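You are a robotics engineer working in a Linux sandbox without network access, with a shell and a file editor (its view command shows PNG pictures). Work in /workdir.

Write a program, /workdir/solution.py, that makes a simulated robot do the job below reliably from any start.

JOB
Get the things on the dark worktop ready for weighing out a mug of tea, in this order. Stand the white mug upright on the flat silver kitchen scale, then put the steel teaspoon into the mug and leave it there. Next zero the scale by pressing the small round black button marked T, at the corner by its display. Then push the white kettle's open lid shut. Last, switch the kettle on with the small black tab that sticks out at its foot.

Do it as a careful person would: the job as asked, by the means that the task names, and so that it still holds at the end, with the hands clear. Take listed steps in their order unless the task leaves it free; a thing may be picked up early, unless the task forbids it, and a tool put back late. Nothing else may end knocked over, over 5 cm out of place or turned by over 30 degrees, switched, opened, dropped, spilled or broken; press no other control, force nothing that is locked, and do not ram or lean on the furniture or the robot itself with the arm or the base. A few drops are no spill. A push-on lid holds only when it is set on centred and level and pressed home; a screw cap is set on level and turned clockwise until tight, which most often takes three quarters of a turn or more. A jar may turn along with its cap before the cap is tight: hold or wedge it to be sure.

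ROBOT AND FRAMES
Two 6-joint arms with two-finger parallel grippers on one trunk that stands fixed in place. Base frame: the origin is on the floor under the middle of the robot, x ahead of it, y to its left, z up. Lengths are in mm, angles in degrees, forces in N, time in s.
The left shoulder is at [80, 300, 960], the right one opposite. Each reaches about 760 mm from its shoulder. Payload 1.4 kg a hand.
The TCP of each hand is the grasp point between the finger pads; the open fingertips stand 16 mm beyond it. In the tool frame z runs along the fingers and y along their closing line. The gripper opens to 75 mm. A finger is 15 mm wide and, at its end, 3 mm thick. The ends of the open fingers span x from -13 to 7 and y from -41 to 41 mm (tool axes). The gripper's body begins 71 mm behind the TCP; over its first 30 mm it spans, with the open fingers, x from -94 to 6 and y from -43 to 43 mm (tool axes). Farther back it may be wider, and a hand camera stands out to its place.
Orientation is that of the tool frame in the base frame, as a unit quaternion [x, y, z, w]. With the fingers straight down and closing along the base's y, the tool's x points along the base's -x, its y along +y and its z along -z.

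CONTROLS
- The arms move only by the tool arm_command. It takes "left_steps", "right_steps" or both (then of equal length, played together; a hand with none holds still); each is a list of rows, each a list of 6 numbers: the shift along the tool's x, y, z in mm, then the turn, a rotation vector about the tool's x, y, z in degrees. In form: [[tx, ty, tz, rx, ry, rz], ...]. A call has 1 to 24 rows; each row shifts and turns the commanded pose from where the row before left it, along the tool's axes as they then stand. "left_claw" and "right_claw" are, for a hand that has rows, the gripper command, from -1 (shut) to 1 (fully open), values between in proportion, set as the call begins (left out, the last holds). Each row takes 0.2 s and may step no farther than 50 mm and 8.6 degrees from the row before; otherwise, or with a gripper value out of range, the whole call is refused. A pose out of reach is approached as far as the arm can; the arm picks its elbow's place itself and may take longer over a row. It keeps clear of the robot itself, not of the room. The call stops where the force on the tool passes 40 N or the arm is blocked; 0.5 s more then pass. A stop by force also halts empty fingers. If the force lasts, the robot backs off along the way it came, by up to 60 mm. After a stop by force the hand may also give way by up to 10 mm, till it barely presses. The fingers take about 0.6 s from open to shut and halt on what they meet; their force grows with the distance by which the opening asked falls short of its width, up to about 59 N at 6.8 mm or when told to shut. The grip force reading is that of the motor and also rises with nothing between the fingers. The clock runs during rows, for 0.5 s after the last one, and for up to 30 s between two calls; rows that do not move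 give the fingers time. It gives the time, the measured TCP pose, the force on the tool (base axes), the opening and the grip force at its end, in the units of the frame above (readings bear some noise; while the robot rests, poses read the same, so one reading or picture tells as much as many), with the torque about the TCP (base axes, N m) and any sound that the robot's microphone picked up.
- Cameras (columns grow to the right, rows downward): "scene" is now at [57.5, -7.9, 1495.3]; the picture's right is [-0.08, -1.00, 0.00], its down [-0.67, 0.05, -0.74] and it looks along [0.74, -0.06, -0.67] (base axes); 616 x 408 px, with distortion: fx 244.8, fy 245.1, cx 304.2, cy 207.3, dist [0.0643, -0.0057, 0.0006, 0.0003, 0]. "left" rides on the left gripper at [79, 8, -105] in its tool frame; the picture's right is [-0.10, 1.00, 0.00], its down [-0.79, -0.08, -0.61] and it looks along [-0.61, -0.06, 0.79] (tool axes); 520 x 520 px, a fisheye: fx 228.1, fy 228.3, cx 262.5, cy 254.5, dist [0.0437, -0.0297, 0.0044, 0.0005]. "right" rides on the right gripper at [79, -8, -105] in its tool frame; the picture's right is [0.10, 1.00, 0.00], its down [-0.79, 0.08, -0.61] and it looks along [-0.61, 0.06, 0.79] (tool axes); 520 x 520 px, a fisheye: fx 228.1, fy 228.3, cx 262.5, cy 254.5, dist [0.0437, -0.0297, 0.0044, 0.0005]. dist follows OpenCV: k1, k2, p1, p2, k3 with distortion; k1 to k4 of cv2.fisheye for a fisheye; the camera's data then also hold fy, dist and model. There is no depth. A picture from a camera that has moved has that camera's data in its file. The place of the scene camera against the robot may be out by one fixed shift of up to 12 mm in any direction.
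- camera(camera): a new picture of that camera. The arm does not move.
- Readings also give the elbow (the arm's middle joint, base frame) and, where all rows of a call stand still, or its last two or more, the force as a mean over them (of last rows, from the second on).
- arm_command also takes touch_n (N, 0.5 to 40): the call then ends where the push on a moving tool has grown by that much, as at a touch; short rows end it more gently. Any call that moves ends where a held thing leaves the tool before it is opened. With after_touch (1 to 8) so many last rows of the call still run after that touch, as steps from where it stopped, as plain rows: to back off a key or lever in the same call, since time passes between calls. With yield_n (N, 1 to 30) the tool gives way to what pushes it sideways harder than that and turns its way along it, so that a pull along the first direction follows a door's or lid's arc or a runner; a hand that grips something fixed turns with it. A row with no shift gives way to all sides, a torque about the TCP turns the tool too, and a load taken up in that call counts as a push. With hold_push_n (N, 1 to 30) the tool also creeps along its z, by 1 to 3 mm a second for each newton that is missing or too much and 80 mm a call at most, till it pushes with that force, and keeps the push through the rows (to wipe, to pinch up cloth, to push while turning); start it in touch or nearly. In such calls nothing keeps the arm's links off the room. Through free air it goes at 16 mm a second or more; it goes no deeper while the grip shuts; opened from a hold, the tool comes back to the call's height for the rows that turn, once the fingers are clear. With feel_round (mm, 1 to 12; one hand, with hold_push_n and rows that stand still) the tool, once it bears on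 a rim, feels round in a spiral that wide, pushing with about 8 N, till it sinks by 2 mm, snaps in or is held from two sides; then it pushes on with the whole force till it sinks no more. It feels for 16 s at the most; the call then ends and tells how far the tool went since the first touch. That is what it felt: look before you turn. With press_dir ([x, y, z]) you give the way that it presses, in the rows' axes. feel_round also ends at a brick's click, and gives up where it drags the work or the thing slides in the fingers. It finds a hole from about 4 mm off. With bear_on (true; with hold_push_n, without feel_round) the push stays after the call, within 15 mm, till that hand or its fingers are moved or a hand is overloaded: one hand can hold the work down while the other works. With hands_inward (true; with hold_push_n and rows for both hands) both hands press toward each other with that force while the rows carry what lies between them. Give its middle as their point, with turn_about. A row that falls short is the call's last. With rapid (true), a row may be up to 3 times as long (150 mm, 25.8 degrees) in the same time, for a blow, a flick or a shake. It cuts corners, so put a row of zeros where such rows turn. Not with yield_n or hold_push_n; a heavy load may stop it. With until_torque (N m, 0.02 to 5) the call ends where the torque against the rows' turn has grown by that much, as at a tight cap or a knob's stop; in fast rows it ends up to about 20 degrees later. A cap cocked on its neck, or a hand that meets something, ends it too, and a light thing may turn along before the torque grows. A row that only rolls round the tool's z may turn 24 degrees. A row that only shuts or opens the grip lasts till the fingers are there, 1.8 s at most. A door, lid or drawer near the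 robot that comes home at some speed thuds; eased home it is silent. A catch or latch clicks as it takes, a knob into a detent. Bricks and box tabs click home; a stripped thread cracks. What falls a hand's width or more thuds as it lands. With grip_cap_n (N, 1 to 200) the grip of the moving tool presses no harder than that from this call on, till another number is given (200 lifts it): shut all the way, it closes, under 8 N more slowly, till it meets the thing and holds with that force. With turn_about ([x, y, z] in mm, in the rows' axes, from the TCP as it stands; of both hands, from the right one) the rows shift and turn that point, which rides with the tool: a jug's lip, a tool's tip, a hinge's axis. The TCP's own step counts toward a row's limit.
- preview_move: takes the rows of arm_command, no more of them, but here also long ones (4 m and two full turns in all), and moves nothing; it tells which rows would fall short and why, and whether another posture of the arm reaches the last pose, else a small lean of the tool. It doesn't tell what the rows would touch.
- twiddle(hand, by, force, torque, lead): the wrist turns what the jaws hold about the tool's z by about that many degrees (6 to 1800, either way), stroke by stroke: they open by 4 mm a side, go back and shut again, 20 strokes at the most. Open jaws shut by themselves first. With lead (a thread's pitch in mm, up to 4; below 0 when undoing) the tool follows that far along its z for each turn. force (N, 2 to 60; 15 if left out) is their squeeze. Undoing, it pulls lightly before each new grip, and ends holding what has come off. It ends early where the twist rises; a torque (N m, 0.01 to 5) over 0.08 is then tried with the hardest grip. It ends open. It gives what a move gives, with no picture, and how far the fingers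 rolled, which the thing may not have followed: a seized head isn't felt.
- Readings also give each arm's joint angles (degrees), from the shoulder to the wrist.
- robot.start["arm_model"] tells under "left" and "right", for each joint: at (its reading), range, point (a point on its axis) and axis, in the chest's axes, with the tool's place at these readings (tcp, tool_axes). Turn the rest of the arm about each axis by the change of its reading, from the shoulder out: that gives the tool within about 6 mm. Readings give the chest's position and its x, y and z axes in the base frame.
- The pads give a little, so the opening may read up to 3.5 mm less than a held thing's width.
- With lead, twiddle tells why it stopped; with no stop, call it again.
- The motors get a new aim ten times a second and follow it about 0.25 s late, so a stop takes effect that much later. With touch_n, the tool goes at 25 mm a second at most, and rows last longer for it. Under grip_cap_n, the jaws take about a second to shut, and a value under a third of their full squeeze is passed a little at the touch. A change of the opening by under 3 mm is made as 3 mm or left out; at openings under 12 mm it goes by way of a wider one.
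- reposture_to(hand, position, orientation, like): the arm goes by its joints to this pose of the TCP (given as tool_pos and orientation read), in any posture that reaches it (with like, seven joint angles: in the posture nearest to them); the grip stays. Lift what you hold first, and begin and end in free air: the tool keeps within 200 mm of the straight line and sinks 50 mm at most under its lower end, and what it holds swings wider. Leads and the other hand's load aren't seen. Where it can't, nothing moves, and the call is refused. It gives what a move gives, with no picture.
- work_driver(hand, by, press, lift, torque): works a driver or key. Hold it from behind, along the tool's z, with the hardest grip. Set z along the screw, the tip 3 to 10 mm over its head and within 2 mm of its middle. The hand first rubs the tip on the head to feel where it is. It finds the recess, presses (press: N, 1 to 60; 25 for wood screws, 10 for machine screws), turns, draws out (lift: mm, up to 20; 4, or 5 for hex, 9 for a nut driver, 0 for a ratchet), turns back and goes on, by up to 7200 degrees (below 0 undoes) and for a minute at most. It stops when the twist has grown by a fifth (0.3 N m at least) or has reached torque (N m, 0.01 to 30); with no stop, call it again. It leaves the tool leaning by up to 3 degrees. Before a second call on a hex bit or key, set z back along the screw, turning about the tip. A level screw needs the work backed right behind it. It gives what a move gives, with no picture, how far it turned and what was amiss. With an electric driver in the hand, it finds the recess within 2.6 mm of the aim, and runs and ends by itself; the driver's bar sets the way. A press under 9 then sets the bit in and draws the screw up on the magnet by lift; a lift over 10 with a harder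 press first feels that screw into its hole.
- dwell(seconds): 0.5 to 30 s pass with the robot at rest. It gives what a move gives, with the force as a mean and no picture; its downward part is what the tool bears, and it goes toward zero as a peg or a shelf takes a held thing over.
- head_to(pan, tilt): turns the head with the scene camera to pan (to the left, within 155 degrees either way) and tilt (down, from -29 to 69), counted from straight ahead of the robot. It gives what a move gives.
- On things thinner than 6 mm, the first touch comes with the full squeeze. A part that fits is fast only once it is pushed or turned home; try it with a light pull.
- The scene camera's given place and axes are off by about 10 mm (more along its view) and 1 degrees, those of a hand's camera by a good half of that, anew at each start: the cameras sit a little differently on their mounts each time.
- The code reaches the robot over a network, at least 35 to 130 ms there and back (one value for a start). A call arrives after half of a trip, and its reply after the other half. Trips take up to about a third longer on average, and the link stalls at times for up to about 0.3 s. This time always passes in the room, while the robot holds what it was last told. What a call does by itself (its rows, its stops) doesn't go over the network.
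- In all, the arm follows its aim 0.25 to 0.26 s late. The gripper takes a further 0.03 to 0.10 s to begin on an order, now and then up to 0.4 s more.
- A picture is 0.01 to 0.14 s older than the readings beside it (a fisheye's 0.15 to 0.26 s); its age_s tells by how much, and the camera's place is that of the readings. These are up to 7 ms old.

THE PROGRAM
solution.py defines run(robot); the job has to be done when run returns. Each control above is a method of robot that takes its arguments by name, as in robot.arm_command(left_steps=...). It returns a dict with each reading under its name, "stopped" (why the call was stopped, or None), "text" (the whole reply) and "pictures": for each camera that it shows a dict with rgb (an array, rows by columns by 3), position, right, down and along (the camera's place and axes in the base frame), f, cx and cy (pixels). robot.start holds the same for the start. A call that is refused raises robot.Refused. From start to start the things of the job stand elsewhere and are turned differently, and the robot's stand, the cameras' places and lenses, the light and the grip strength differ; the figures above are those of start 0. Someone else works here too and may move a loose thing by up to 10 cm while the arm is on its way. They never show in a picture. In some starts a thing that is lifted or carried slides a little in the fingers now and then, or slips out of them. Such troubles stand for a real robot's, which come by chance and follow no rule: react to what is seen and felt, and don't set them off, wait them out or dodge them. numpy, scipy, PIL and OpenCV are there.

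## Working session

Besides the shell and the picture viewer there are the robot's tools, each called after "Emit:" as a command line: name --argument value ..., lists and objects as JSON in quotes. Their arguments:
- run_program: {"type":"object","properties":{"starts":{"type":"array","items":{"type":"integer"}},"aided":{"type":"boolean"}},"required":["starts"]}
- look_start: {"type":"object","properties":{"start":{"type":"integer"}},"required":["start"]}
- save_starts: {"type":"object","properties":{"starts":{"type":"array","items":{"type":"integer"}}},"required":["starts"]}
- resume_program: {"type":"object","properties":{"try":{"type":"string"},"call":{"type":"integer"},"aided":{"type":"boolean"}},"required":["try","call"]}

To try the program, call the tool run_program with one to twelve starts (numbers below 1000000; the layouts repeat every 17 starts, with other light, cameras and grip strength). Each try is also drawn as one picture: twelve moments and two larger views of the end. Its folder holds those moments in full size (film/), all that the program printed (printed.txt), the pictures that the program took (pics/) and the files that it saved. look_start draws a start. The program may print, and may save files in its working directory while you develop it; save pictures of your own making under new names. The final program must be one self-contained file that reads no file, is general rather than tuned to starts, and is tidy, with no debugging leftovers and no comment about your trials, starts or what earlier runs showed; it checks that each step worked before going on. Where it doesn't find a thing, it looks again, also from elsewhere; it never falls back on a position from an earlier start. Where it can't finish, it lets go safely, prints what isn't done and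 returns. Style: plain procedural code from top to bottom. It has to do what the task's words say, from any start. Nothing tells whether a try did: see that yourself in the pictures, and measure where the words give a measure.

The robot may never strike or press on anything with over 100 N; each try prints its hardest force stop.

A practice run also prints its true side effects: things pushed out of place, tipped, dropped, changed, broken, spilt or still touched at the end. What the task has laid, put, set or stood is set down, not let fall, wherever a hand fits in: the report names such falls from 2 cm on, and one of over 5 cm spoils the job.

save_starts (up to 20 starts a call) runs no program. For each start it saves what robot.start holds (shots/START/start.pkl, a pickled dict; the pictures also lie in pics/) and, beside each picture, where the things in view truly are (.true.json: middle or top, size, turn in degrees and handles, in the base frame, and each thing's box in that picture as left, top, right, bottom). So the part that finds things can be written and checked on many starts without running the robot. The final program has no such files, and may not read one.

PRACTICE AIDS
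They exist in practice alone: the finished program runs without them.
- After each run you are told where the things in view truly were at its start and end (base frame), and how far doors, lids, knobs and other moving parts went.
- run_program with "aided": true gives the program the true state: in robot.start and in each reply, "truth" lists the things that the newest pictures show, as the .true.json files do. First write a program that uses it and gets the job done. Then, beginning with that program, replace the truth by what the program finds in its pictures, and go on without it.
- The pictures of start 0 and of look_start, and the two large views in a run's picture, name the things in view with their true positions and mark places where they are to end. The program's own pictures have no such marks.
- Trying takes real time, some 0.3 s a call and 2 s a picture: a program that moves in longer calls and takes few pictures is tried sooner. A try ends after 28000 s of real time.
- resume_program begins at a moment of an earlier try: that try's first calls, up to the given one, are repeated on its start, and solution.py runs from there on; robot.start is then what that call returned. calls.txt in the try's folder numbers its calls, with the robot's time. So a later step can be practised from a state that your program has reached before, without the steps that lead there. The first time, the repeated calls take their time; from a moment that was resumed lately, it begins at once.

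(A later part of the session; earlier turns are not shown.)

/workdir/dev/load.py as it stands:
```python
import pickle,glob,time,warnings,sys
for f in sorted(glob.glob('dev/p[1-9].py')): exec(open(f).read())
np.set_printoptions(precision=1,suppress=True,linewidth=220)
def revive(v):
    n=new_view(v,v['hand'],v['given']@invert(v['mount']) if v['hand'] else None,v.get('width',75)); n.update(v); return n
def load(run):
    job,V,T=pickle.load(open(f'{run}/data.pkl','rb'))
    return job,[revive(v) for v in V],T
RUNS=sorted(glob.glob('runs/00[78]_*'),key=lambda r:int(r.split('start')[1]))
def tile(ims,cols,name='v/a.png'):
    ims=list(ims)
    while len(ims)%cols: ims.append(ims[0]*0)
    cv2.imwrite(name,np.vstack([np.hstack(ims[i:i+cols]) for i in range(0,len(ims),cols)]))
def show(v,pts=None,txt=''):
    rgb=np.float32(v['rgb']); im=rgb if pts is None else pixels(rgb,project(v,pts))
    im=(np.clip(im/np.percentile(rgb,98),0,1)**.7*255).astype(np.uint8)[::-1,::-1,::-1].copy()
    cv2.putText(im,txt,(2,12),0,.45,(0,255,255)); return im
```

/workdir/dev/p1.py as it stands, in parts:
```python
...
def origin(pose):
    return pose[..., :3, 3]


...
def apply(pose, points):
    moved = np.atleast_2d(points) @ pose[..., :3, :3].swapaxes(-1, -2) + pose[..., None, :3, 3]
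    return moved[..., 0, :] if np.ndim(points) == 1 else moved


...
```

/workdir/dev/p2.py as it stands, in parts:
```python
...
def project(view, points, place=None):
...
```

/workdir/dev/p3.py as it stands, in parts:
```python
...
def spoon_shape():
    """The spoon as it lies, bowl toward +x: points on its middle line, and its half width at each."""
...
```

```bash
cd /workdir; sed -n '/^transfer/,$p' runs/010_start53/log.txt | sed 's/^ *//' | cut -c1-170
```

```text
transfer 
plan_transfer mug[514 -384 909 yaw 24]
= right final=True cost 2.1 goal [590 33 927 yaw 31] J[-20 12 99 33 44 -43] -> J[33 44 51 31 10 -7] (0.2s)
#28 t61 r  tip[452.5 -386.2 113.8] F-3 lag[3 2 0 0 -1 1] w74.9 g0    miss[-3 -2 -0]
#30 LOOK 7 right drift[-0.8 -4.2 -1.6 -0.0 0.4 -0.1]
seen_in_place 
= None (0.1s)
search mug
#31 t66 r  tip[535.2 -383.3 193.4] F-4 lag[1 1 -1 0 0 -0] w74.9 g0    miss[-1 -1 1]
#33 LOOK 8 right drift[0.0 -1.0 -0.7 0.1 0.0 -0.1]
#34 t70 r  tip[505.5 -381.0 169.1] F-5 lag[0 -1 -0 0 0 0] w74.9 g0    miss[-0 1 1]
#36 LOOK 9 right drift[1.1 -1.8 -1.3 0.0 0.4 0.4]
#37 t75 r  tip[513.1 -376.8 169.1] F-4 lag[2 1 -1 -0 -0 -0] w74.9 g0    miss[-2 -2 1]
#39 LOOK 10 right drift[0.5 0.9 -0.9 -0.0 -0.3 0.2]
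= [564 -455 909 yaw 18] (1.3s)
plan_transfer mug[564 -455 909 yaw 18]
= right final=True cost 2.6 goal [581 49 927 yaw 46] J[-23 21 91 14 9 -7] -> J[34 44 50 32 -14 10] (0.6s)
#40 t80 r  tip[510.8 -482.1 110.0] F1 lag[0 0 4 -0 -1 0] w74.9 g0    miss[-0 -0 -4]
#42 LOOK 11 right drift[0.6 -0.1 -2.4 0.2 0.3 0.2]
seen_in_place 
= [562 -456 909 yaw 18] (0.1s)
grasp 
#43 t84 r W46 tip[511.3 -481.8 107.4] F1 lag[0 0 4 -0 -1 0] w46.1 g0   
#44 t85 r  tip[511.2 -481.9 111.5] F-0 lag[-1 -0 6 -0 -1 0] w46.1 g0    miss[2 0 -2]
#45 t88 r  tip[559.7 -493.7 79.9] F-2 lag[4 -1 0 -0 -1 -0] w46.1 g0    miss[-6 0 6]
#46 t89 r  tip[564.4 -494.8 75.4] F-1 lag[4 0 0 -0 -0 -0] w46.1 g0    miss[-0 -1 0]
#47 t91 r W0 tip[565.8 -494.8 76.5] F-0 lag[3 0 -1 -0 -0 -0] w7.7 g59   
#48 t93 r  tip[566.7 -494.2 77.3] F-2 lag[2 -0 -2 -0 -0 -0] w7.7 g59    EXERT 3.0
#49 t95 r  tip[564.9 -494.4 103.2] F-5 lag[2 -0 7 -1 -1 0] w7.7 g59    miss[-0 -0 -9]
#50 t97 r  tip[565.7 -494.7 111.1] F-4 lag[2 0 7 -1 -1 0] w7.7 g59    miss[1 -1 0]
= True (0.1s)
deliver 
#51 t101 r  tip[579.5 -325.4 111.8] F-2 lag[27 337 11 -0 -1 18] w7.7 g59   
#52 t105 r  tip[588.6 -155.7 119.8] F-6 lag[17 170 2 -0 -0 9] w7.7 g59   
#53 t109 r  tip[603.2 14.2 123.2] F-5 lag[1 3 -4 -1 0 -0] w7.7 g59    miss[1 -2 11]
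#55 LOOK 12 right drift[-2.3 2.1 -5.5 -0.5 0.2 0.0]
#56 t112 r  tip[601.4 16.6 115.6] F-3 lag[1 3 -6 0 0 0] w7.7 g59    miss[-0 0 2]
#57 t114 r  tip[601.9 19.0 111.7] F-2 lag[1 0 -5 0 0 -0] w7.7 g59    miss[0 2 -1]
#58 t116 r  tip[604.1 19.7 93.5] F2 lag[-1 -3 -11 -1 1 -0] w7.7 g59    miss[2 3 5]
#59 t118 r  tip[603.8 19.0 92.1] F4 lag[-1 -2 -9 -1 1 -0] w7.7 g59    EXERT -0.5
#60 t120 r  tip[603.8 19.2 92.3] F1 lag[-1 -2 -10 -1 1 0] w7.7 g59    EXERT 0.0
#62 LOOK 13 right drift[-2.7 5.1 -4.2 -0.2 0.2 0.1]
#63 t122 r W14 tip[603.1 21.9 92.3] F2 lag[-0 -2 -9 -1 1 -0] w13.8 g0   
#64 t124 r W46 tip[602.8 21.2 91.1] F0 lag[0 -1 -7 -1 1 -0] w45.8 g0   
#65 t127 r  tip[552.3 3.4 119.5] F2 lag[-5 -0 3 -0 -0 -0] w45.8 g0    miss[5 -1 -11]
= True (0.6s)
#66 t128 r W75 tip[549.2 1.9 116.8] F-2 lag[-2 1 6 0 -1 -0] w74.6 g0   
#67 t130 r  tip[553.7 40.0 197.8] F-1 lag[0 -2 11 1 -1 1] w74.6 g0    miss[0 2 -11]
#69 LOOK 14 right drift[-3.8 4.2 -2.9 -0.2 0.3 0.2]
transfer 
plan_transfer spoon[569 -225 909 yaw 98]
= right final=True cost 1.9 goal [590 52 1016 yaw -150] J[-3 41 66 60 10 100] -> J[36 30 81 -5 -9 2] (0.3s)
search spoon
#70 t135 r  tip[590.2 -214.0 138.1] F-1 lag[-1 -2 4 0 -0 0] w74.6 g0    miss[1 2 -4]
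#72 LOOK 15 right drift[-0.6 3.3 -2.0 -0.1 0.1 0.2]
= [569 -225 909 yaw 98] (1.0s)
plan_transfer spoon[569 -225 909 yaw 98]
= right final=True cost 1.8 goal [590 52 1016 yaw -150] J[-3 41 65 60 10 99] -> J[36 30 81 -5 -9 2] (0.3s)
#73 t141 r  tip[502.2 -231.9 138.2] F0 lag[54 -29 -68 21 22 -51] w74.6 g0   
#74 t145 r  tip[554.7 -256.8 72.2] F-3 lag[3 1 -2 0 -0 0] w74.6 g0    miss[-3 -1 2]
#76 LOOK 16 right drift[0.7 0.1 -1.9 -0.7 0.3 -0.1]
seen_in_place 
= [569 -225 909 yaw 98] (0.0s)
grasp 
#77 t148 r W32 tip[556.7 -256.7 70.3] F-1 lag[2 1 -2 0 0 0] w32.3 g0   
#78 t151 r  tip[576.8 -246.5 20.9] F1 lag[-1 3 -7 0 0 0] w32.3 g0    miss[2 -2 5]
#79 t152 r  tip[575.2 -242.9 12.5] F2 lag[-1 2 -4 0 1 -0] w32.3 g0    miss[0 1 -4]
#80 t154 r  tip[574.3 -243.1 10.4] F-2 lag[-1 1 1 0 0 -0] w32.3 g0    miss[-0 1 -5]
#81 t155 r  tip[572.7 -243.3 13.1] F-2 lag[1 1 3 -0 -0 0] w32.3 g0    miss[-2 1 -2]
#82 t157 r  tip[573.7 -244.0 15.2] F-0 lag[2 1 2 -0 -1 0] w32.3 g0    miss[-1 -0 0]
#83 t159 r  tip[576.8 -243.6 10.2] F5 lag[-1 1 -8 -0 0 0] w32.3 g0    miss[2 0 11]
#84 t161 r  tip[576.6 -243.5 10.2] F3 lag[-0 1 -8 -0 1 -0] w32.3 g0    EXERT -1.0
#85 t162 r  tip[576.7 -243.2 10.5] F3 lag[-0 0 -8 -0 1 -0] w32.3 g0    EXERT 0.0
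#86 t164 r W0 tip[577.7 -243.0 10.5] F2 lag[-1 0 -8 -0 1 -0] w1.6 g60   
#87 t166 r  tip[577.8 -242.8 10.6] F1 lag[-1 -0 -8 -0 1 -0] w1.6 g59    EXERT 0.2
#88 t168 r  tip[572.1 -244.5 34.9] F-2 lag[1 0 -2 -1 0 -0] w1.6 g59    miss[-2 -1 -7]
#89 t170 r  tip[574.2 -244.3 42.5] F0 lag[1 1 -4 -0 0 0] w1.6 g60    miss[0 -0 2]
= True (0.1s)
deliver 
#90 t174 r  tip[528.5 -204.5 91.0] F-3 lag[60 260 118 -53 -66 76] w1.6 g58   
#91 t179 r  tip[546.0 -127.3 127.8] F-3 lag[42 182 84 -32 -47 43] w1.6 g59   
#92 t183 r  tip[551.4 -41.4 188.9] F-2 lag[38 95 27 -11 -22 15] w1.6 g59   
#93 t187 r  tip[585.4 50.5 223.2] F-3 lag[4 3 -2 -0 -0 0] w1.6 g59    miss[-4 -3 2]
#95 LOOK 17 right drift[0.0 0.0 0.0 0.0 0.0 0.0]
#96 t190 r  tip[589.7 54.0 223.5] F-3 lag[3 2 -3 -0 -0 0] w1.6 g58    miss[1 1 2]
#97 t194 r  tip[592.1 54.9 164.3] F2 lag[-3 -0 -45 0 -1 0] w1.6 g59   
#98 t198 r  tip[590.2 53.8 122.4] F1 lag[-0 1 -3 -0 -0 0] w1.6 g59    miss[3 1 -0]
#99 t199 r  tip[588.5 52.8 116.8] F0 lag[1 2 2 0 -1 0] w1.6 g59    EXERT -0.5
#100 t201 r  tip[588.7 53.0 117.4] F-1 lag[1 2 2 0 -1 0] w1.6 g58    EXERT 0.0
#102 LOOK 18 right drift[0.0 0.0 0.0 0.0 0.0 0.0]
#103 t204 r W14 tip[589.3 53.4 118.4] F-0 lag[1 1 1 0 -0 0] w13.4 g0   
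#104 t206 r W32 tip[589.4 53.4 118.5] F-1 lag[0 1 1 0 -0 0] w31.7 g0   
#105 t208 r  tip[532.2 21.9 135.5] F1 lag[-2 2 3 0 -0 -0] w31.7 g0    miss[3 -1 -2]
= True (0.6s)
#106 t210 r W75 tip[531.8 21.3 134.3] F-0 lag[-2 3 4 0 -0 -0] w74.9 g0   
#107 t212 r  tip[538.8 26.9 200.2] F2 lag[-0 1 7 1 -1 0] w74.9 g0    miss[0 -1 -7]
#109 LOOK 19 right drift[-3.9 3.8 -2.6 -0.1 0.2 0.1]
zero_scale 
#110 t217 r  tip[529.7 -272.9 173.5] F2 lag[-221 -196 -34 6 19 -33] w74.9 g0   
#111 t220 r  tip[303.6 -484.5 134.4] F2 lag[-2 4 -2 0 -0 0] w74.9 g0    miss[2 -4 2]
#112 t224 l  tip[507.8 170.9 216.5] F-3 lag[4 -1 -1 -0 0 0] w74.9 g0    miss[-4 1 1]
#114 LOOK 20 left drift[-0.6 0.1 -0.2 -0.0 -0.0 -0.0]
#115 t228 l  tip[539.2 149.4 61.5] F1 lag[3 3 -5 -0 0 -0] w74.9 g0    miss[-3 -3 5]
#117 LOOK 21 left drift[-0.2 -1.4 -2.0 -0.1 0.1 -0.1]
#118 t231 l W0 tip[538.9 147.7 57.3] F0 lag[3 3 -3 -0 0 -0] w0.0 g40   
#119 t233 l  tip[543.3 154.3 32.9] F2 lag[1 1 -5 -0 1 -0] w0.0 g40    miss[1 2 2]
#120 t235 l  tip[543.6 153.6 32.5] F2 lag[-0 0 -6 0 1 -0] w0.0 g40    miss[1 1 1]
#121 t236 l  tip[541.6 153.4 28.4] F1 lag[1 -0 -3 0 1 -0] w0.0 g40    miss[-1 1 -3]
#122 t238 l  tip[541.1 153.3 28.2] F-0 lag[1 -1 -1 -0 0 -0] w0.0 g40    miss[-1 1 -2]
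#123 t239 l  tip[541.7 151.7 29.8] F-2 lag[1 -0 -0 -0 0 0] w0.0 g40    miss[-0 -1 -1]
#125 LOOK 22 left drift[-0.1 0.8 -2.3 -0.1 0.0 0.1]
tap 
#126 t243 l  tip[543.6 152.6 25.4] F2 lag[-0 -0 -7 0 0 0] w0.0 g40    miss[2 0 6]
#127 t244 l  tip[542.3 152.7 20.4] F1 lag[1 -1 -2 -0 0 0] w0.0 g40    EXERT -2.0
#128 t246 l  tip[542.5 153.3 18.8] F6 lag[1 -1 -0 -0 0 -0] w0.0 g41    EXERT -4.0
#129 t248 l  tip[542.2 153.4 18.2] F6 lag[1 -1 0 -0 0 -0] w0.0 g40    EXERT -6.0
#130 t250 l  tip[543.8 152.5 21.0] F1 lag[-0 -0 -3 -0 0 -0] w0.0 g40    EXERT 0.0
#131 t252 l  tip[541.1 152.1 35.8] F-2 lag[0 0 7 -0 -1 -0] w0.0 g40    miss[-1 -0 -10]
#132 t254 l W75 tip[540.9 151.3 36.8] F-2 lag[0 1 6 -0 -1 0] w74.9 g0   
#134 LOOK 23 left drift[0.1 0.7 -2.7 -0.0 0.1 0.2]
#135 t258 l  tip[513.5 168.5 209.9] F-2 lag[-2 1 5 -0 -0 0] w74.9 g0    miss[2 -1 -5]
#137 LOOK 24 left drift[-0.5 -0.3 -0.4 0.0 0.0 0.1]
shut_lid 
#138 t263 l  tip[303.5 481.4 133.6] F3 lag[-2 -1 -1 -0 -0 -0] w74.9 g0    miss[2 1 1]
#140 LOOK 25 None drift[]
#141 t266 r W0 tip[302.5 -483.9 133.6] F2 lag[-1 3 -1 0 -0 0] w0.0 g44   
#142 t270 r  tip[610.5 -347.3 291.1] F-4 lag[3 5 -0 0 -1 0] w0.0 g44    miss[-3 -5 0]
#144 LOOK 26 right drift[0.0 0.0 0.0 0.0 0.0 0.0]
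#145 t274 r  tip[693.4 -336.8 281.5] F-5 lag[2 4 -5 0 0 -0] w0.0 g43    miss[1 1 4]
#146 t276 r  tip[693.2 -337.0 279.5] F-3 lag[1 3 -6 0 0 -0] w0.0 g44    miss[1 1 2]
#148 LOOK 27 right drift[0.0 0.0 0.0 0.0 0.0 0.0]
#149 t281 r  tip[695.7 -269.9 270.1] F2 lag[0 5 -4 -0 -0 -0] w0.0 g44    miss[1 -1 -3]
#151 LOOK 28 right drift[0.0 0.0 0.0 0.0 0.0 0.0]
#152 t286 r  tip[699.8 -237.7 226.5] F3 lag[-4 3 -1 -0 0 -0] w0.0 g44    miss[4 1 -3]
#154 LOOK 29 right drift[0.0 0.0 0.0 0.0 0.0 0.0]
tap 
#155 t289 r  tip[696.1 -238.1 226.0] F2 lag[-4 3 -0 -0 0 -0] w0.0 g44    miss[0 1 -1]
#156 t291 r  tip[694.3 -238.8 225.0] F4 lag[-2 3 1 -0 0 -0] w0.0 g43    EXERT -2.0
#157 t293 r  tip[693.4 -237.7 223.9] F2 lag[-1 2 1 -0 -1 -0] w0.0 g43    EXERT -4.0
#158 t295 r  tip[695.5 -238.2 229.4] F1 lag[15 1 75 1 -13 -0] w0.0 g44 stopped in row 6 (right hand): the arm was blocked (hand on something outside); the commanded pose 
#159 t297 r  tip[705.5 -237.3 303.2] F-3 lag[3 1 4 0 -2 -0] w0.0 g44    EXERT 0.0
#160 t300 r  tip[696.4 -238.7 256.9] F-2 lag[2 0 2 0 -1 0] w0.0 g44    miss[1 0 3]
#162 LOOK 30 right drift[0.0 0.0 0.0 0.0 0.0 0.0]
#163 t304 r  tip[603.3 -243.3 270.6] F2 lag[-3 1 4 0 -2 -0] w0.0 g43    miss[6 -0 -2]
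#164 t306 r W75 tip[602.1 -243.2 269.7] F0 lag[-2 0 5 0 -2 0] w74.9 g0   
#166 LOOK 31 None drift[]
switch_on 
#167 t310 r  tip[577.8 -255.1 207.9] F-4 lag[3 2 0 -0 -1 -0] w74.9 g0    miss[-3 -2 -1]
#169 LOOK 32 right drift[0.2 2.7 -1.3 -0.1 -0.2 0.2]
#170 t314 r  tip[596.5 -293.3 129.8] F-1 lag[5 -0 -1 0 -1 0] w74.9 g0    miss[-5 0 1]
#172 LOOK 33 right drift[-0.2 2.4 -2.2 -0.1 0.1 0.2]
#173 t318 r  tip[607.3 -306.5 90.7] F1 lag[6 -0 -1 0 -1 0] w74.9 g0    miss[-6 0 1]
#175 LOOK 34 right drift[0.7 1.2 -2.9 0.0 0.2 0.2]
#176 t322 r W0 tip[607.7 -305.0 84.1] F1 lag[6 -1 2 0 -1 0] w0.0 g44   
#177 t324 r  tip[626.1 -303.7 58.8] F0 lag[7 3 -2 1 -1 -0] w0.0 g44    miss[-1 -4 5]
#178 t325 r  tip[627.5 -300.0 56.5] F2 lag[6 3 -4 0 -1 -0] w0.0 g44    miss[1 0 2]
#179 t327 r  tip[626.6 -298.8 51.3] F0 lag[6 3 -1 0 -1 -0] w0.0 g44    miss[-0 1 -3]
#180 t328 r  tip[626.9 -298.7 51.7] F-2 lag[6 2 1 0 -1 0] w0.0 g43    miss[0 1 -2]
#181 t330 r  tip[627.4 -299.3 52.7] F0 lag[6 2 2 0 -1 0] w0.0 g44    miss[1 0 -1]
#183 LOOK 35 right drift[0.7 -0.7 -3.7 0.1 0.4 -0.0]
tap 
#184 t333 r  tip[627.3 -300.8 42.6] F1 lag[5 3 -1 0 -1 0] w0.0 g44    miss[0 -1 3]
#185 t335 r  tip[625.9 -300.4 38.1] F1 lag[7 3 4 0 -1 0] w0.0 g44    EXERT -2.0
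#186 t337 r  tip[620.3 -300.1 30.5] F2 lag[12 2 9 0 -3 0] w0.0 g43    EXERT -4.0
#187 t339 r  tip[620.1 -300.9 30.0] F4 lag[12 3 10 0 -3 0] w0.0 g44    EXERT -6.0
#188 t341 r  tip[624.4 -299.2 35.5] F-0 lag[8 1 5 0 -2 0] w0.0 g44    EXERT 0.0
#189 t343 r  tip[629.6 -300.0 61.6] F-2 lag[5 2 10 0 -2 0] w0.0 g44    miss[3 -0 -5]
#191 LOOK 36 right drift[0.4 -0.7 -4.0 0.1 0.4 0.0]
#192 t347 r  tip[585.7 -322.4 109.9] F2 lag[1 -1 7 0 -2 0] w0.0 g44    miss[4 3 3]
#193 t349 r W75 tip[582.7 -322.1 108.8] F-1 lag[4 -1 8 0 -2 0] w74.9 g0   
#194 t351 r  tip[597.3 -295.4 128.0] F-3 lag[5 2 1 -0 -1 -0] w74.9 g0    miss[-4 -2 -1]
#196 LOOK 37 right drift[-0.1 0.2 -2.1 0.0 0.1 -0.0]
#197 t355 r  tip[579.1 -254.3 203.1] F-1 lag[2 1 5 0 -2 -0] w74.9 g0    miss[-1 -1 -5]
#199 LOOK 38 right drift[0.3 3.2 -1.5 -0.2 -0.1 0.1]
#200 t360 r  tip[299.7 -483.1 138.8] F2 lag[2 2 -6 1 -1 0] w74.9 g0    miss[-2 -2 6]
```

```bash
cd /workdir; cat > dev/t.py <<'E'
exec(open('dev/load.py').read())
job,V,T=load('runs/010_start53')
tile([cv2.resize(show(V[i],None,str(i)),None,fx=.8,fy=.8) for i in (17,18,19,24,26,27,28,29,33,34,35,36)],4)
E
python3 dev/t.py; sed -n '/^transfer/,$p' runs/010_start51/log.txt | sed 's/^ *//' | cut -c1-170 | grep -E '^[a-z=]|EXERT|W0|stopped'; ls runs/010_start53 runs/010_start53/film; head -3 runs/010_start53/calls.txt
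```

```text
transfer 
plan_transfer mug[650 -354 910 yaw 141]
= right final=False cost 3.8 goal [590 0 910 yaw 180] J[-5 34 71 22 -15 11] -> J[29 38 64 23 -11 8] (0.6s)
seen_in_place 
= [648 -354 910 yaw 141] (0.1s)
grasp 
#35 t74 r W0 tip[645.4 -392.7 76.7] F0 lag[2 -2 -3 0 0 -0] w8.0 g59   
#36 t76 r  tip[646.5 -392.9 77.9] F-3 lag[1 -2 -4 0 0 -0] w8.0 g59    EXERT 3.0
= True (0.1s)
deliver 
#46 t99 r  tip[616.2 -29.5 75.6] F5 lag[-4 -0 -11 -0 2 0] w8.0 g59    EXERT -0.5
#47 t100 r  tip[616.4 -30.0 75.7] F2 lag[-4 0 -11 -1 2 0] w8.0 g59    EXERT 0.0
= True (0.8s)
plan_transfer mug[590 0 910 yaw 180]
= left final=True cost 0.6 goal [650 203 928 yaw -164] J[-29 38 64 23 11 -8] -> J[-7 36 64 25 7 -5] (0.2s)
seen_in_place 
= [598 4 910 yaw 180] (0.1s)
grasp 
#63 t133 l W0 tip[621.3 35.7 75.4] F1 lag[0 1 -6 0 1 0] w8.0 g59   
#64 t135 l  tip[622.6 34.7 76.7] F-0 lag[-1 2 -8 1 1 0] w8.0 g59    EXERT 3.0
= True (0.1s)
deliver 
#73 t153 l  tip[661.2 241.3 92.9] F0 lag[-0 -0 4 -0 -0 0] w8.0 g59    EXERT -0.5
#74 t155 l  tip[660.9 240.9 92.9] F-0 lag[0 0 4 -0 -0 0] w8.0 g59    EXERT 0.0
= True (0.6s)
transfer 
plan_transfer spoon[617 -117 910 yaw -133]
= right final=False cost 5.3 goal [540 0 910 yaw -100] J[18 45 63 27 13 -29] -> J[29 43 66 32 27 -46] (0.9s)
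search spoon
= [618 -115 910 yaw -133] (1.1s)
plan_transfer spoon[618 -115 910 yaw -133]
= right final=False cost 5.3 goal [540 0 910 yaw -100] J[18 46 63 27 13 -29] -> J[29 43 66 32 27 -46] (0.7s)
seen_in_place 
= [618 -115 910 yaw -133] (0.0s)
grasp 
#95 t194 r  tip[638.8 -96.2 5.9] F3 lag[-1 0 -10 -0 1 -0] w32.2 g0    EXERT -1.0
#96 t196 r  tip[639.0 -96.3 6.1] F4 lag[-1 0 -10 -0 1 -0] w32.2 g0    EXERT 0.0
#97 t198 r W0 tip[644.8 -94.6 15.4] F2 lag[-7 -1 -19 -1 3 -0] w1.0 g59   
#98 t200 r  tip[643.8 -95.0 12.2] F2 lag[-6 -1 -16 -1 2 -0] w1.0 g59    EXERT 0.2
= True (0.1s)
deliver 
#107 t218 r  tip[547.9 27.0 10.9] F0 lag[-3 -1 -8 -0 1 0] w0.7 g59    EXERT -0.5
#108 t220 r  tip[547.9 27.0 11.2] F2 lag[-3 -1 -9 -0 1 0] w0.7 g59    EXERT 0.0
= True (0.7s)
plan_transfer spoon[540 0 910 yaw -100]
= left final=True cost 2.4 goal [660 202 1018 yaw 150] J[-23 39 71 44 -7 -102] -> J[-5 25 88 -6 -19 6] (0.2s)
search spoon
= [531 6 910 yaw -120] (0.8s)
plan_transfer spoon[531 6 910 yaw -120]
= left final=True cost 2.3 goal [658 197 1018 yaw 120] J[-24 44 60 52 -2 -85] -> J[5 36 82 -21 -58 7] (0.2s)
seen_in_place 
= [531 6 910 yaw -120] (0.0s)
grasp 
#129 t262 l  tip[544.4 22.1 9.0] F6 lag[-2 -1 -13 0 1 -0] w32.2 g0    EXERT -1.0
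#130 t264 l  tip[544.5 22.0 9.3] F5 lag[-2 -1 -14 1 1 -0] w32.2 g0    EXERT 0.0
#131 t266 l W0 tip[544.7 21.9 8.3] F3 lag[-2 -1 -13 1 1 -0] w0.0 g42   
= False (0.1s)
search spoon
= [541 -2 910 yaw -117] (1.1s)
plan_transfer spoon[541 -2 910 yaw -117]
= left final=True cost 2.5 goal [658 197 1018 yaw 120] J[-25 47 56 54 -1 -87] -> J[5 36 82 -21 -58 7] (0.3s)
search spoon
= [539 -3 910 yaw -119] (1.0s)
plan_transfer spoon[539 -3 910 yaw -119]
= left final=True cost 2.5 goal [658 197 1018 yaw 120] J[-25 47 55 54 -2 -86] -> J[5 36 82 -21 -58 7] (0.7s)
seen_in_place 
= [539 -3 910 yaw -119] (0.0s)
grasp 
#148 t300 l  tip[551.7 12.7 9.4] F4 lag[1 -1 -16 0 1 0] w32.2 g0    EXERT -1.0
#149 t301 l  tip[551.8 12.5 9.8] F3 lag[0 -0 -16 1 1 0] w32.2 g0    EXERT 0.0
#150 t303 l W0 tip[554.7 10.7 7.8] F3 lag[-2 1 -14 1 1 0] w1.8 g59   
#151 t305 l  tip[557.1 9.7 7.8] F2 lag[-5 2 -14 1 2 0] w1.8 g59    EXERT 0.2
= True (0.1s)
deliver 
#163 t338 l  tip[659.1 194.3 121.4] F1 lag[1 -1 -1 -0 -0 -0] w1.8 g59    EXERT -0.5
#164 t340 l  tip[659.6 194.0 123.5] F0 lag[0 -1 -3 -0 0 -0] w1.8 g59    EXERT 0.0
= True (0.5s)
zero_scale 
#180 t366 l W0 tip[592.2 303.6 51.2] F0 lag[0 1 4 -0 -1 -0] w0.0 g45   
tap 
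#186 t375 l  tip[591.9 306.3 20.2] F2 lag[3 1 0 -0 -0 -0] w0.0 g45    EXERT -2.0
#187 t377 l  tip[591.5 306.4 19.1] F4 lag[3 1 1 -0 -1 -0] w0.0 g45    EXERT -4.0
#188 t378 l  tip[591.5 306.7 17.9] F6 lag[3 1 2 -0 -1 -0] w0.0 g46    EXERT -6.0
#189 t381 l  tip[594.0 306.3 21.7] F0 lag[1 1 -1 0 0 0] w0.0 g45    EXERT 0.0
shut_lid 
#200 t397 r W0 tip[303.0 -479.8 132.9] F-1 lag[-1 -1 -0 0 0 -0] w0.0 g45   
tap 
#215 t424 r  tip[747.5 -81.7 225.5] F2 lag[2 0 -9 -0 1 -0] w0.0 g45    EXERT -2.0
#216 t427 r  tip[748.3 -81.9 229.8] F-0 lag[1 1 62 3 -9 0] w0.0 g46 stopped in row 7 (right hand): the arm was blocked (hand on something outside); the commanded pose is 
#217 t429 r  tip[747.1 -82.8 226.0] F3 lag[3 2 65 3 -9 0] w0.0 g46    EXERT -6.0
#218 t432 r  tip[747.1 -82.1 283.4] F-1 lag[0 -0 10 1 -2 0] w0.0 g46    EXERT 0.0
switch_on 
#235 t456 r W0 tip[658.4 -148.7 87.3] F-1 lag[2 -1 -2 0 -0 0] w0.0 g45   
tap 
#242 t467 r  tip[678.3 -142.3 40.5] F2 lag[4 2 1 0 -1 0] w0.0 g45    EXERT -2.0
#243 t469 r  tip[672.8 -143.1 29.1] F2 lag[9 3 10 1 -3 0] w0.0 g45    EXERT -4.0
#244 t471 r  tip[672.3 -143.4 28.7] F6 lag[10 3 10 1 -3 0] w0.0 g45    EXERT -6.0
#245 t473 r  tip[676.2 -141.8 33.1] F1 lag[6 2 6 1 -2 0] w0.0 g45    EXERT 0.0
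runs/010_start53:
calls.txt
data.pkl
film
film.png
log.txt
pics
printed.txt
solution.py

runs/010_start53/film:
00_0s.png
01_11s.png
02_43s.png
03_75s.png
04_101s.png
05_122s.png
06_159s.png
07_189s.png
08_236s.png
09_264s.png
10_324s.png
11_360s.png
1 2.0 s arm_command
2 4.0 s arm_command
3 5.1 s head_to
```

View /workdir/v/a.png

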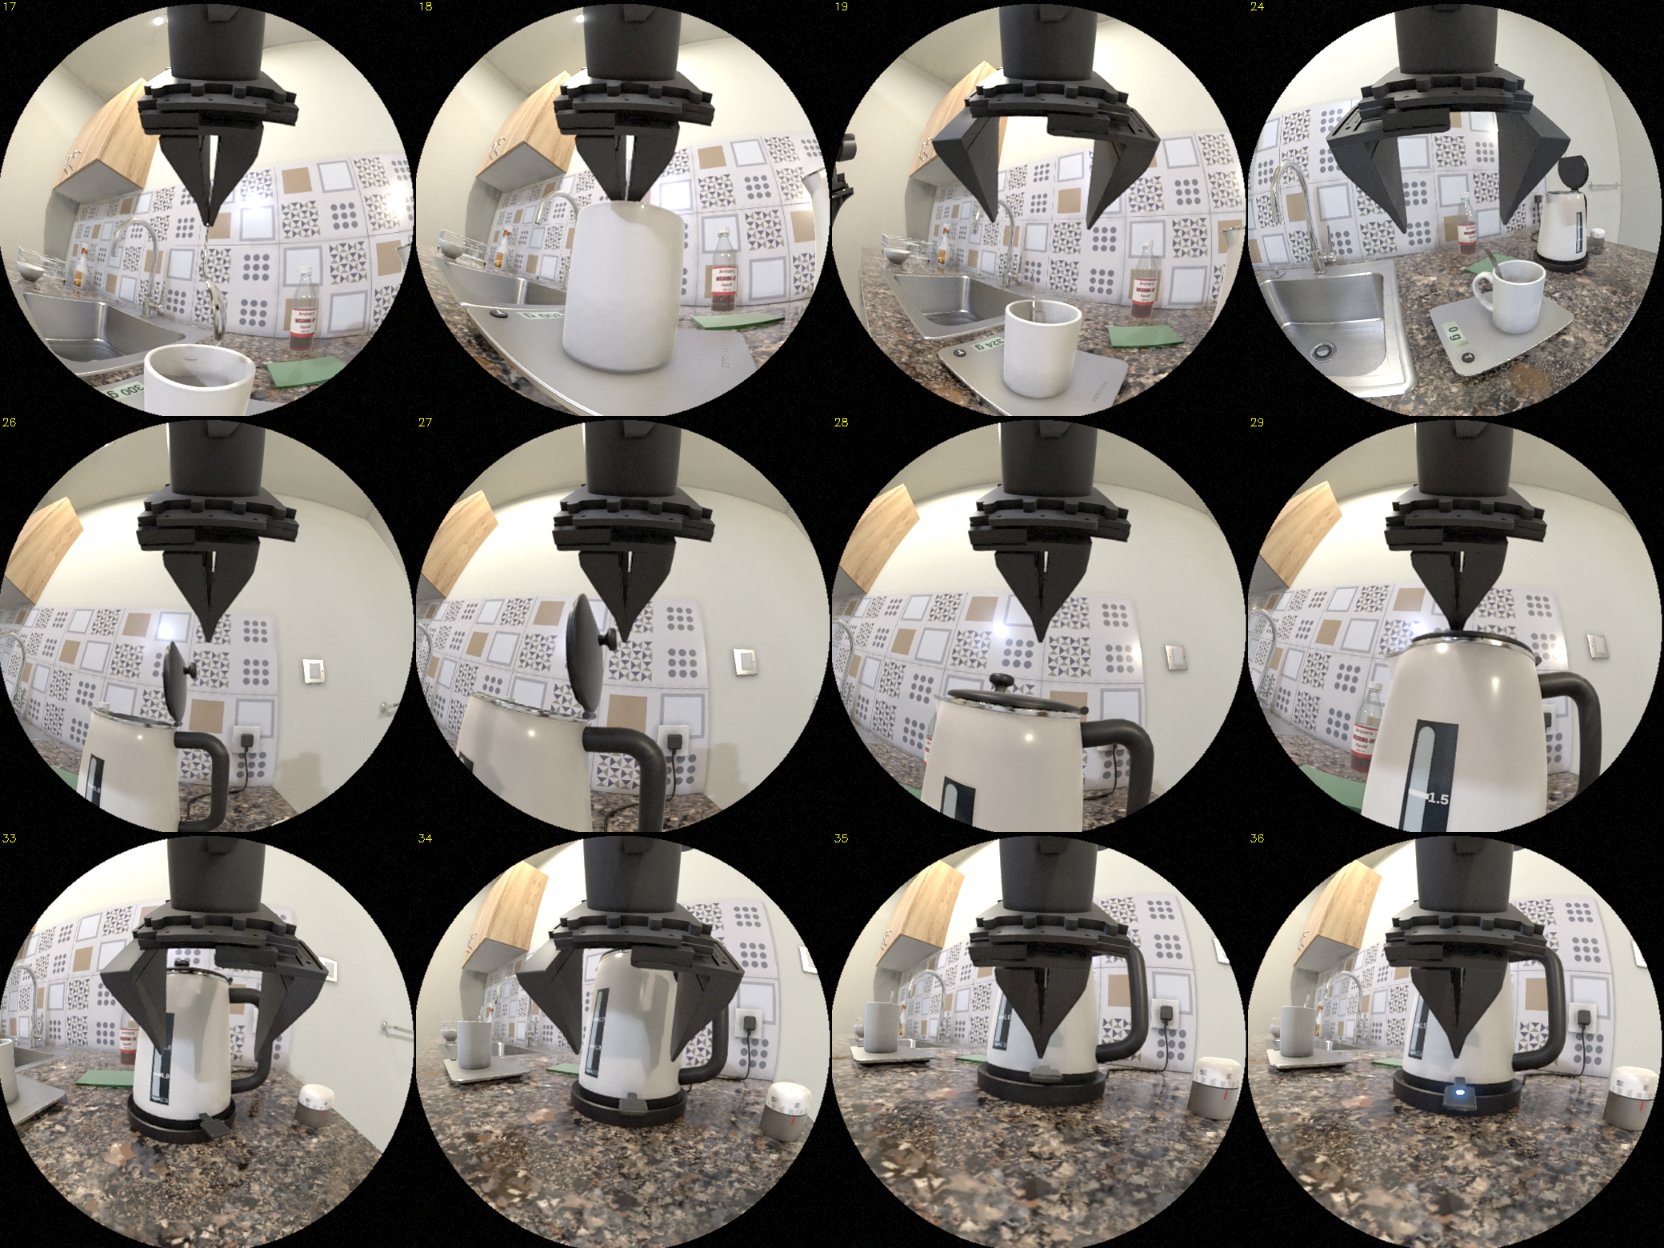

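```bash
cd /workdir; sed -n '/^transfer/,$p' runs/010_start51/log.txt | sed 's/^ *//' | cut -c1-130 | sed -n '/^#8[6-9]/,/^#135/p' | grep -v plan_tr | head -70; cat > dev/t.py <<'E'
exec(open('dev/load.py').read())
job,V,T=load('runs/010_start51')
ims=[]
for i,v in enumerate(V):
    if 86<v['call']<147 and v['hand']:
        sp=v['state']['spoon']
        im=show(v,None,'%d #%d'%(i,v['call']))
        mid,half=spoon_shape()
        c=project(v,origin(sp)); c=np.array([519,519])-c
        if 'deliver' in v['tag']: c=np.array([260,330])
        else:
          for p in project(v,apply(sp,np.vstack([(mid+half*1.8)[::3],(mid-half*1.8)[::3]]))): cv2.circle(im,(int(519-p[0]),int(519-p[1])),0,(0,0,255),-1)
        im=cv2.getRectSubPix(im,(200,200),(float(c[0]),float(c[1]))); im=cv2.resize(im,None,fx=2,fy=2,interpolation=cv2.INTER_CUBIC); cv2.putText(im,'%d #%d'%(i,v['call']),(2,14),0,.5,(0,255,255)); ims.append(im)
tile(ims,4)
E
python3 dev/t.py
```

```text
#87 LOOK 14 right drift[-2.4 -2.0 -2.9 -0.3 -0.0 0.0]
= [618 -115 910 yaw -133] (1.1s)
= right final=False cost 5.3 goal [540 0 910 yaw -100] J[18 46 63 27 13 -29] -> J[29 43 66 32 27 -46] (0.7s)
#88 t183 r  tip[595.0 -125.6 52.2] F-0 lag[-1 -1 -2 0 0 0] w74.9 g0    miss[0 1 3]
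#90 LOOK 15 right drift[-2.9 0.6 -1.5 -0.1 -0.2 0.1]
seen_in_place 
= [618 -115 910 yaw -133] (0.0s)
grasp 
#91 t187 r W32 tip[591.7 -124.5 49.9] F1 lag[-0 -2 -2 -0 0 -0] w32.2 g0   
#92 t189 r  tip[632.6 -101.0 13.0] F-1 lag[3 1 -2 -0 -0 -0] w32.2 g0    miss[-3 -3 -0]
#93 t191 r  tip[635.7 -99.0 13.6] F-0 lag[3 2 -2 0 -0 -1] w32.2 g0    miss[0 -1 0]
#94 t193 r  tip[638.9 -96.3 6.1] F4 lag[-1 0 -10 -0 1 -0] w32.2 g0    miss[3 1 9]
#95 t194 r  tip[638.8 -96.2 5.9] F3 lag[-1 0 -10 -0 1 -0] w32.2 g0    EXERT -1.0
#96 t196 r  tip[639.0 -96.3 6.1] F4 lag[-1 0 -10 -0 1 -0] w32.2 g0    EXERT 0.0
#97 t198 r W0 tip[644.8 -94.6 15.4] F2 lag[-7 -1 -19 -1 3 -0] w1.0 g59   
#98 t200 r  tip[643.8 -95.0 12.2] F2 lag[-6 -1 -16 -1 2 -0] w1.0 g59    EXERT 0.2
#99 t202 r  tip[630.0 -99.4 21.4] F-2 lag[0 1 1 0 0 0] w0.7 g59    miss[-5 -1 -18]
#100 t204 r  tip[634.1 -98.4 30.3] F-1 lag[1 1 7 0 -1 0] w0.7 g58    miss[-1 -0 -6]
#101 t206 r  tip[635.2 -97.5 34.7] F-1 lag[1 0 10 0 -1 0] w0.7 g58    miss[-0 0 -3]
= True (0.1s)
deliver 
#102 t210 r  tip[546.3 22.5 31.7] F-2 lag[-0 2 7 0 -1 1] w0.7 g60    miss[1 -2 -7]
#104 LOOK 16 right drift[-2.1 -3.4 -3.6 -0.2 -0.0 -0.2]
#105 t213 r  tip[545.7 23.4 40.3] F-2 lag[-0 2 5 1 -0 1] w0.7 g58    miss[-0 -0 3]
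#106 t216 r  tip[547.5 26.1 12.3] F3 lag[-2 0 -10 0 1 0] w0.7 g59    miss[1 2 15]
#107 t218 r  tip[547.9 27.0 10.9] F0 lag[-3 -1 -8 -0 1 0] w0.7 g59    EXERT -0.5
#108 t220 r  tip[547.9 27.0 11.2] F2 lag[-3 -1 -9 -0 1 0] w0.7 g59    EXERT 0.0
#110 LOOK 17 right drift[-2.7 -3.0 -3.1 -0.1 -0.1 -0.2]
#111 t223 r W14 tip[546.4 27.2 9.3] F1 lag[-2 -0 -6 -0 1 0] w13.6 g0   
#112 t225 r W32 tip[544.5 26.6 7.0] F0 lag[0 0 -4 -0 0 -0] w31.8 g0   
#113 t227 r  tip[528.0 -16.9 44.8] F0 lag[-2 -4 5 1 0 0] w31.8 g0    miss[2 4 -10]
= True (0.7s)
#114 t229 r W75 tip[526.5 -18.1 43.9] F-1 lag[-1 -3 6 0 -0 0] w74.9 g0   
= left final=True cost 2.4 goal [660 202 1018 yaw 150] J[-23 39 71 44 -7 -102] -> J[-5 25 88 -6 -19 6] (0.2s)
search spoon
#115 t234 r  tip[306.4 -480.5 133.4] F2 lag[-4 -0 -1 0 0 -1] w74.9 g0    miss[5 0 1]
#116 t238 l  tip[498.8 291.3 174.4] F-2 lag[20 -286 -60 -3 -8 -26] w74.9 g0   
#117 t241 l  tip[525.4 -1.6 108.8] F2 lag[-1 -1 7 -1 -1 0] w74.9 g0    miss[1 1 -7]
#119 LOOK 18 left drift[0.0 1.2 -2.7 0.6 0.1 -0.1]
= [531 6 910 yaw -120] (0.8s)
= left final=True cost 2.3 goal [658 197 1018 yaw 120] J[-24 44 60 52 -2 -85] -> J[5 36 82 -21 -58 7] (0.2s)
#120 t248 l  tip[517.8 34.5 71.8] F-1 lag[1 2 -5 -0 1 0] w74.9 g0    miss[-1 -2 5]
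#122 LOOK 19 left drift[-1.1 0.8 -0.6 0.4 0.8 -0.4]
seen_in_place 
= [531 6 910 yaw -120] (0.0s)
grasp 
#123 t251 l W32 tip[516.9 35.4 71.3] F0 lag[0 2 -5 -0 1 0] w32.2 g0   
#124 t253 l  tip[517.7 37.5 63.2] F2 lag[1 1 -2 -0 0 0] w32.2 g0    miss[-0 1 -4]
#125 t255 l  tip[540.7 25.0 15.4] F-2 lag[3 -2 -3 -0 -0 -0] w32.2 g0    miss[-2 3 1]
#126 t257 l  tip[545.2 21.2 16.8] F1 lag[0 -1 -5 -0 0 -0] w32.2 g0    miss[2 -1 2]
#127 t259 l  tip[544.4 21.9 13.0] F0 lag[-0 -1 -3 0 0 -0] w32.2 g0    miss[1 -0 -2]
#128 t261 l  tip[544.6 22.1 9.3] F5 lag[-2 -1 -14 1 1 -0] w32.2 g0    miss[1 -0 11]
#129 t262 l  tip[544.4 22.1 9.0] F6 lag[-2 -1 -13 0 1 -0] w32.2 g0    EXERT -1.0
#130 t264 l  tip[544.5 22.0 9.3] F5 lag[-2 -1 -14 1 1 -0] w32.2 g0    EXERT 0.0
#131 t266 l W0 tip[544.7 21.9 8.3] F3 lag[-2 -1 -13 1 1 -0] w0.0 g42   
#132 t268 l W32 tip[548.4 19.3 9.5] F2 lag[-5 2 -13 1 2 -0] w31.8 g0   
#133 t270 l  tip[514.9 36.2 47.9] F-2 lag[1 0 10 -0 -1 -0] w31.8 g0    miss[-6 1 -24]
= False (0.1s)
#134 t272 l W75 tip[515.6 36.4 50.4] F-2 lag[0 0 8 -0 -1 -0] w74.5 g0   
search spoon
#135 t276 l  tip[516.1 4.3 107.3] F-2 lag[-1 -1 8 -0 -1 -0] w74.5 g0    miss[1 1 -9]
```

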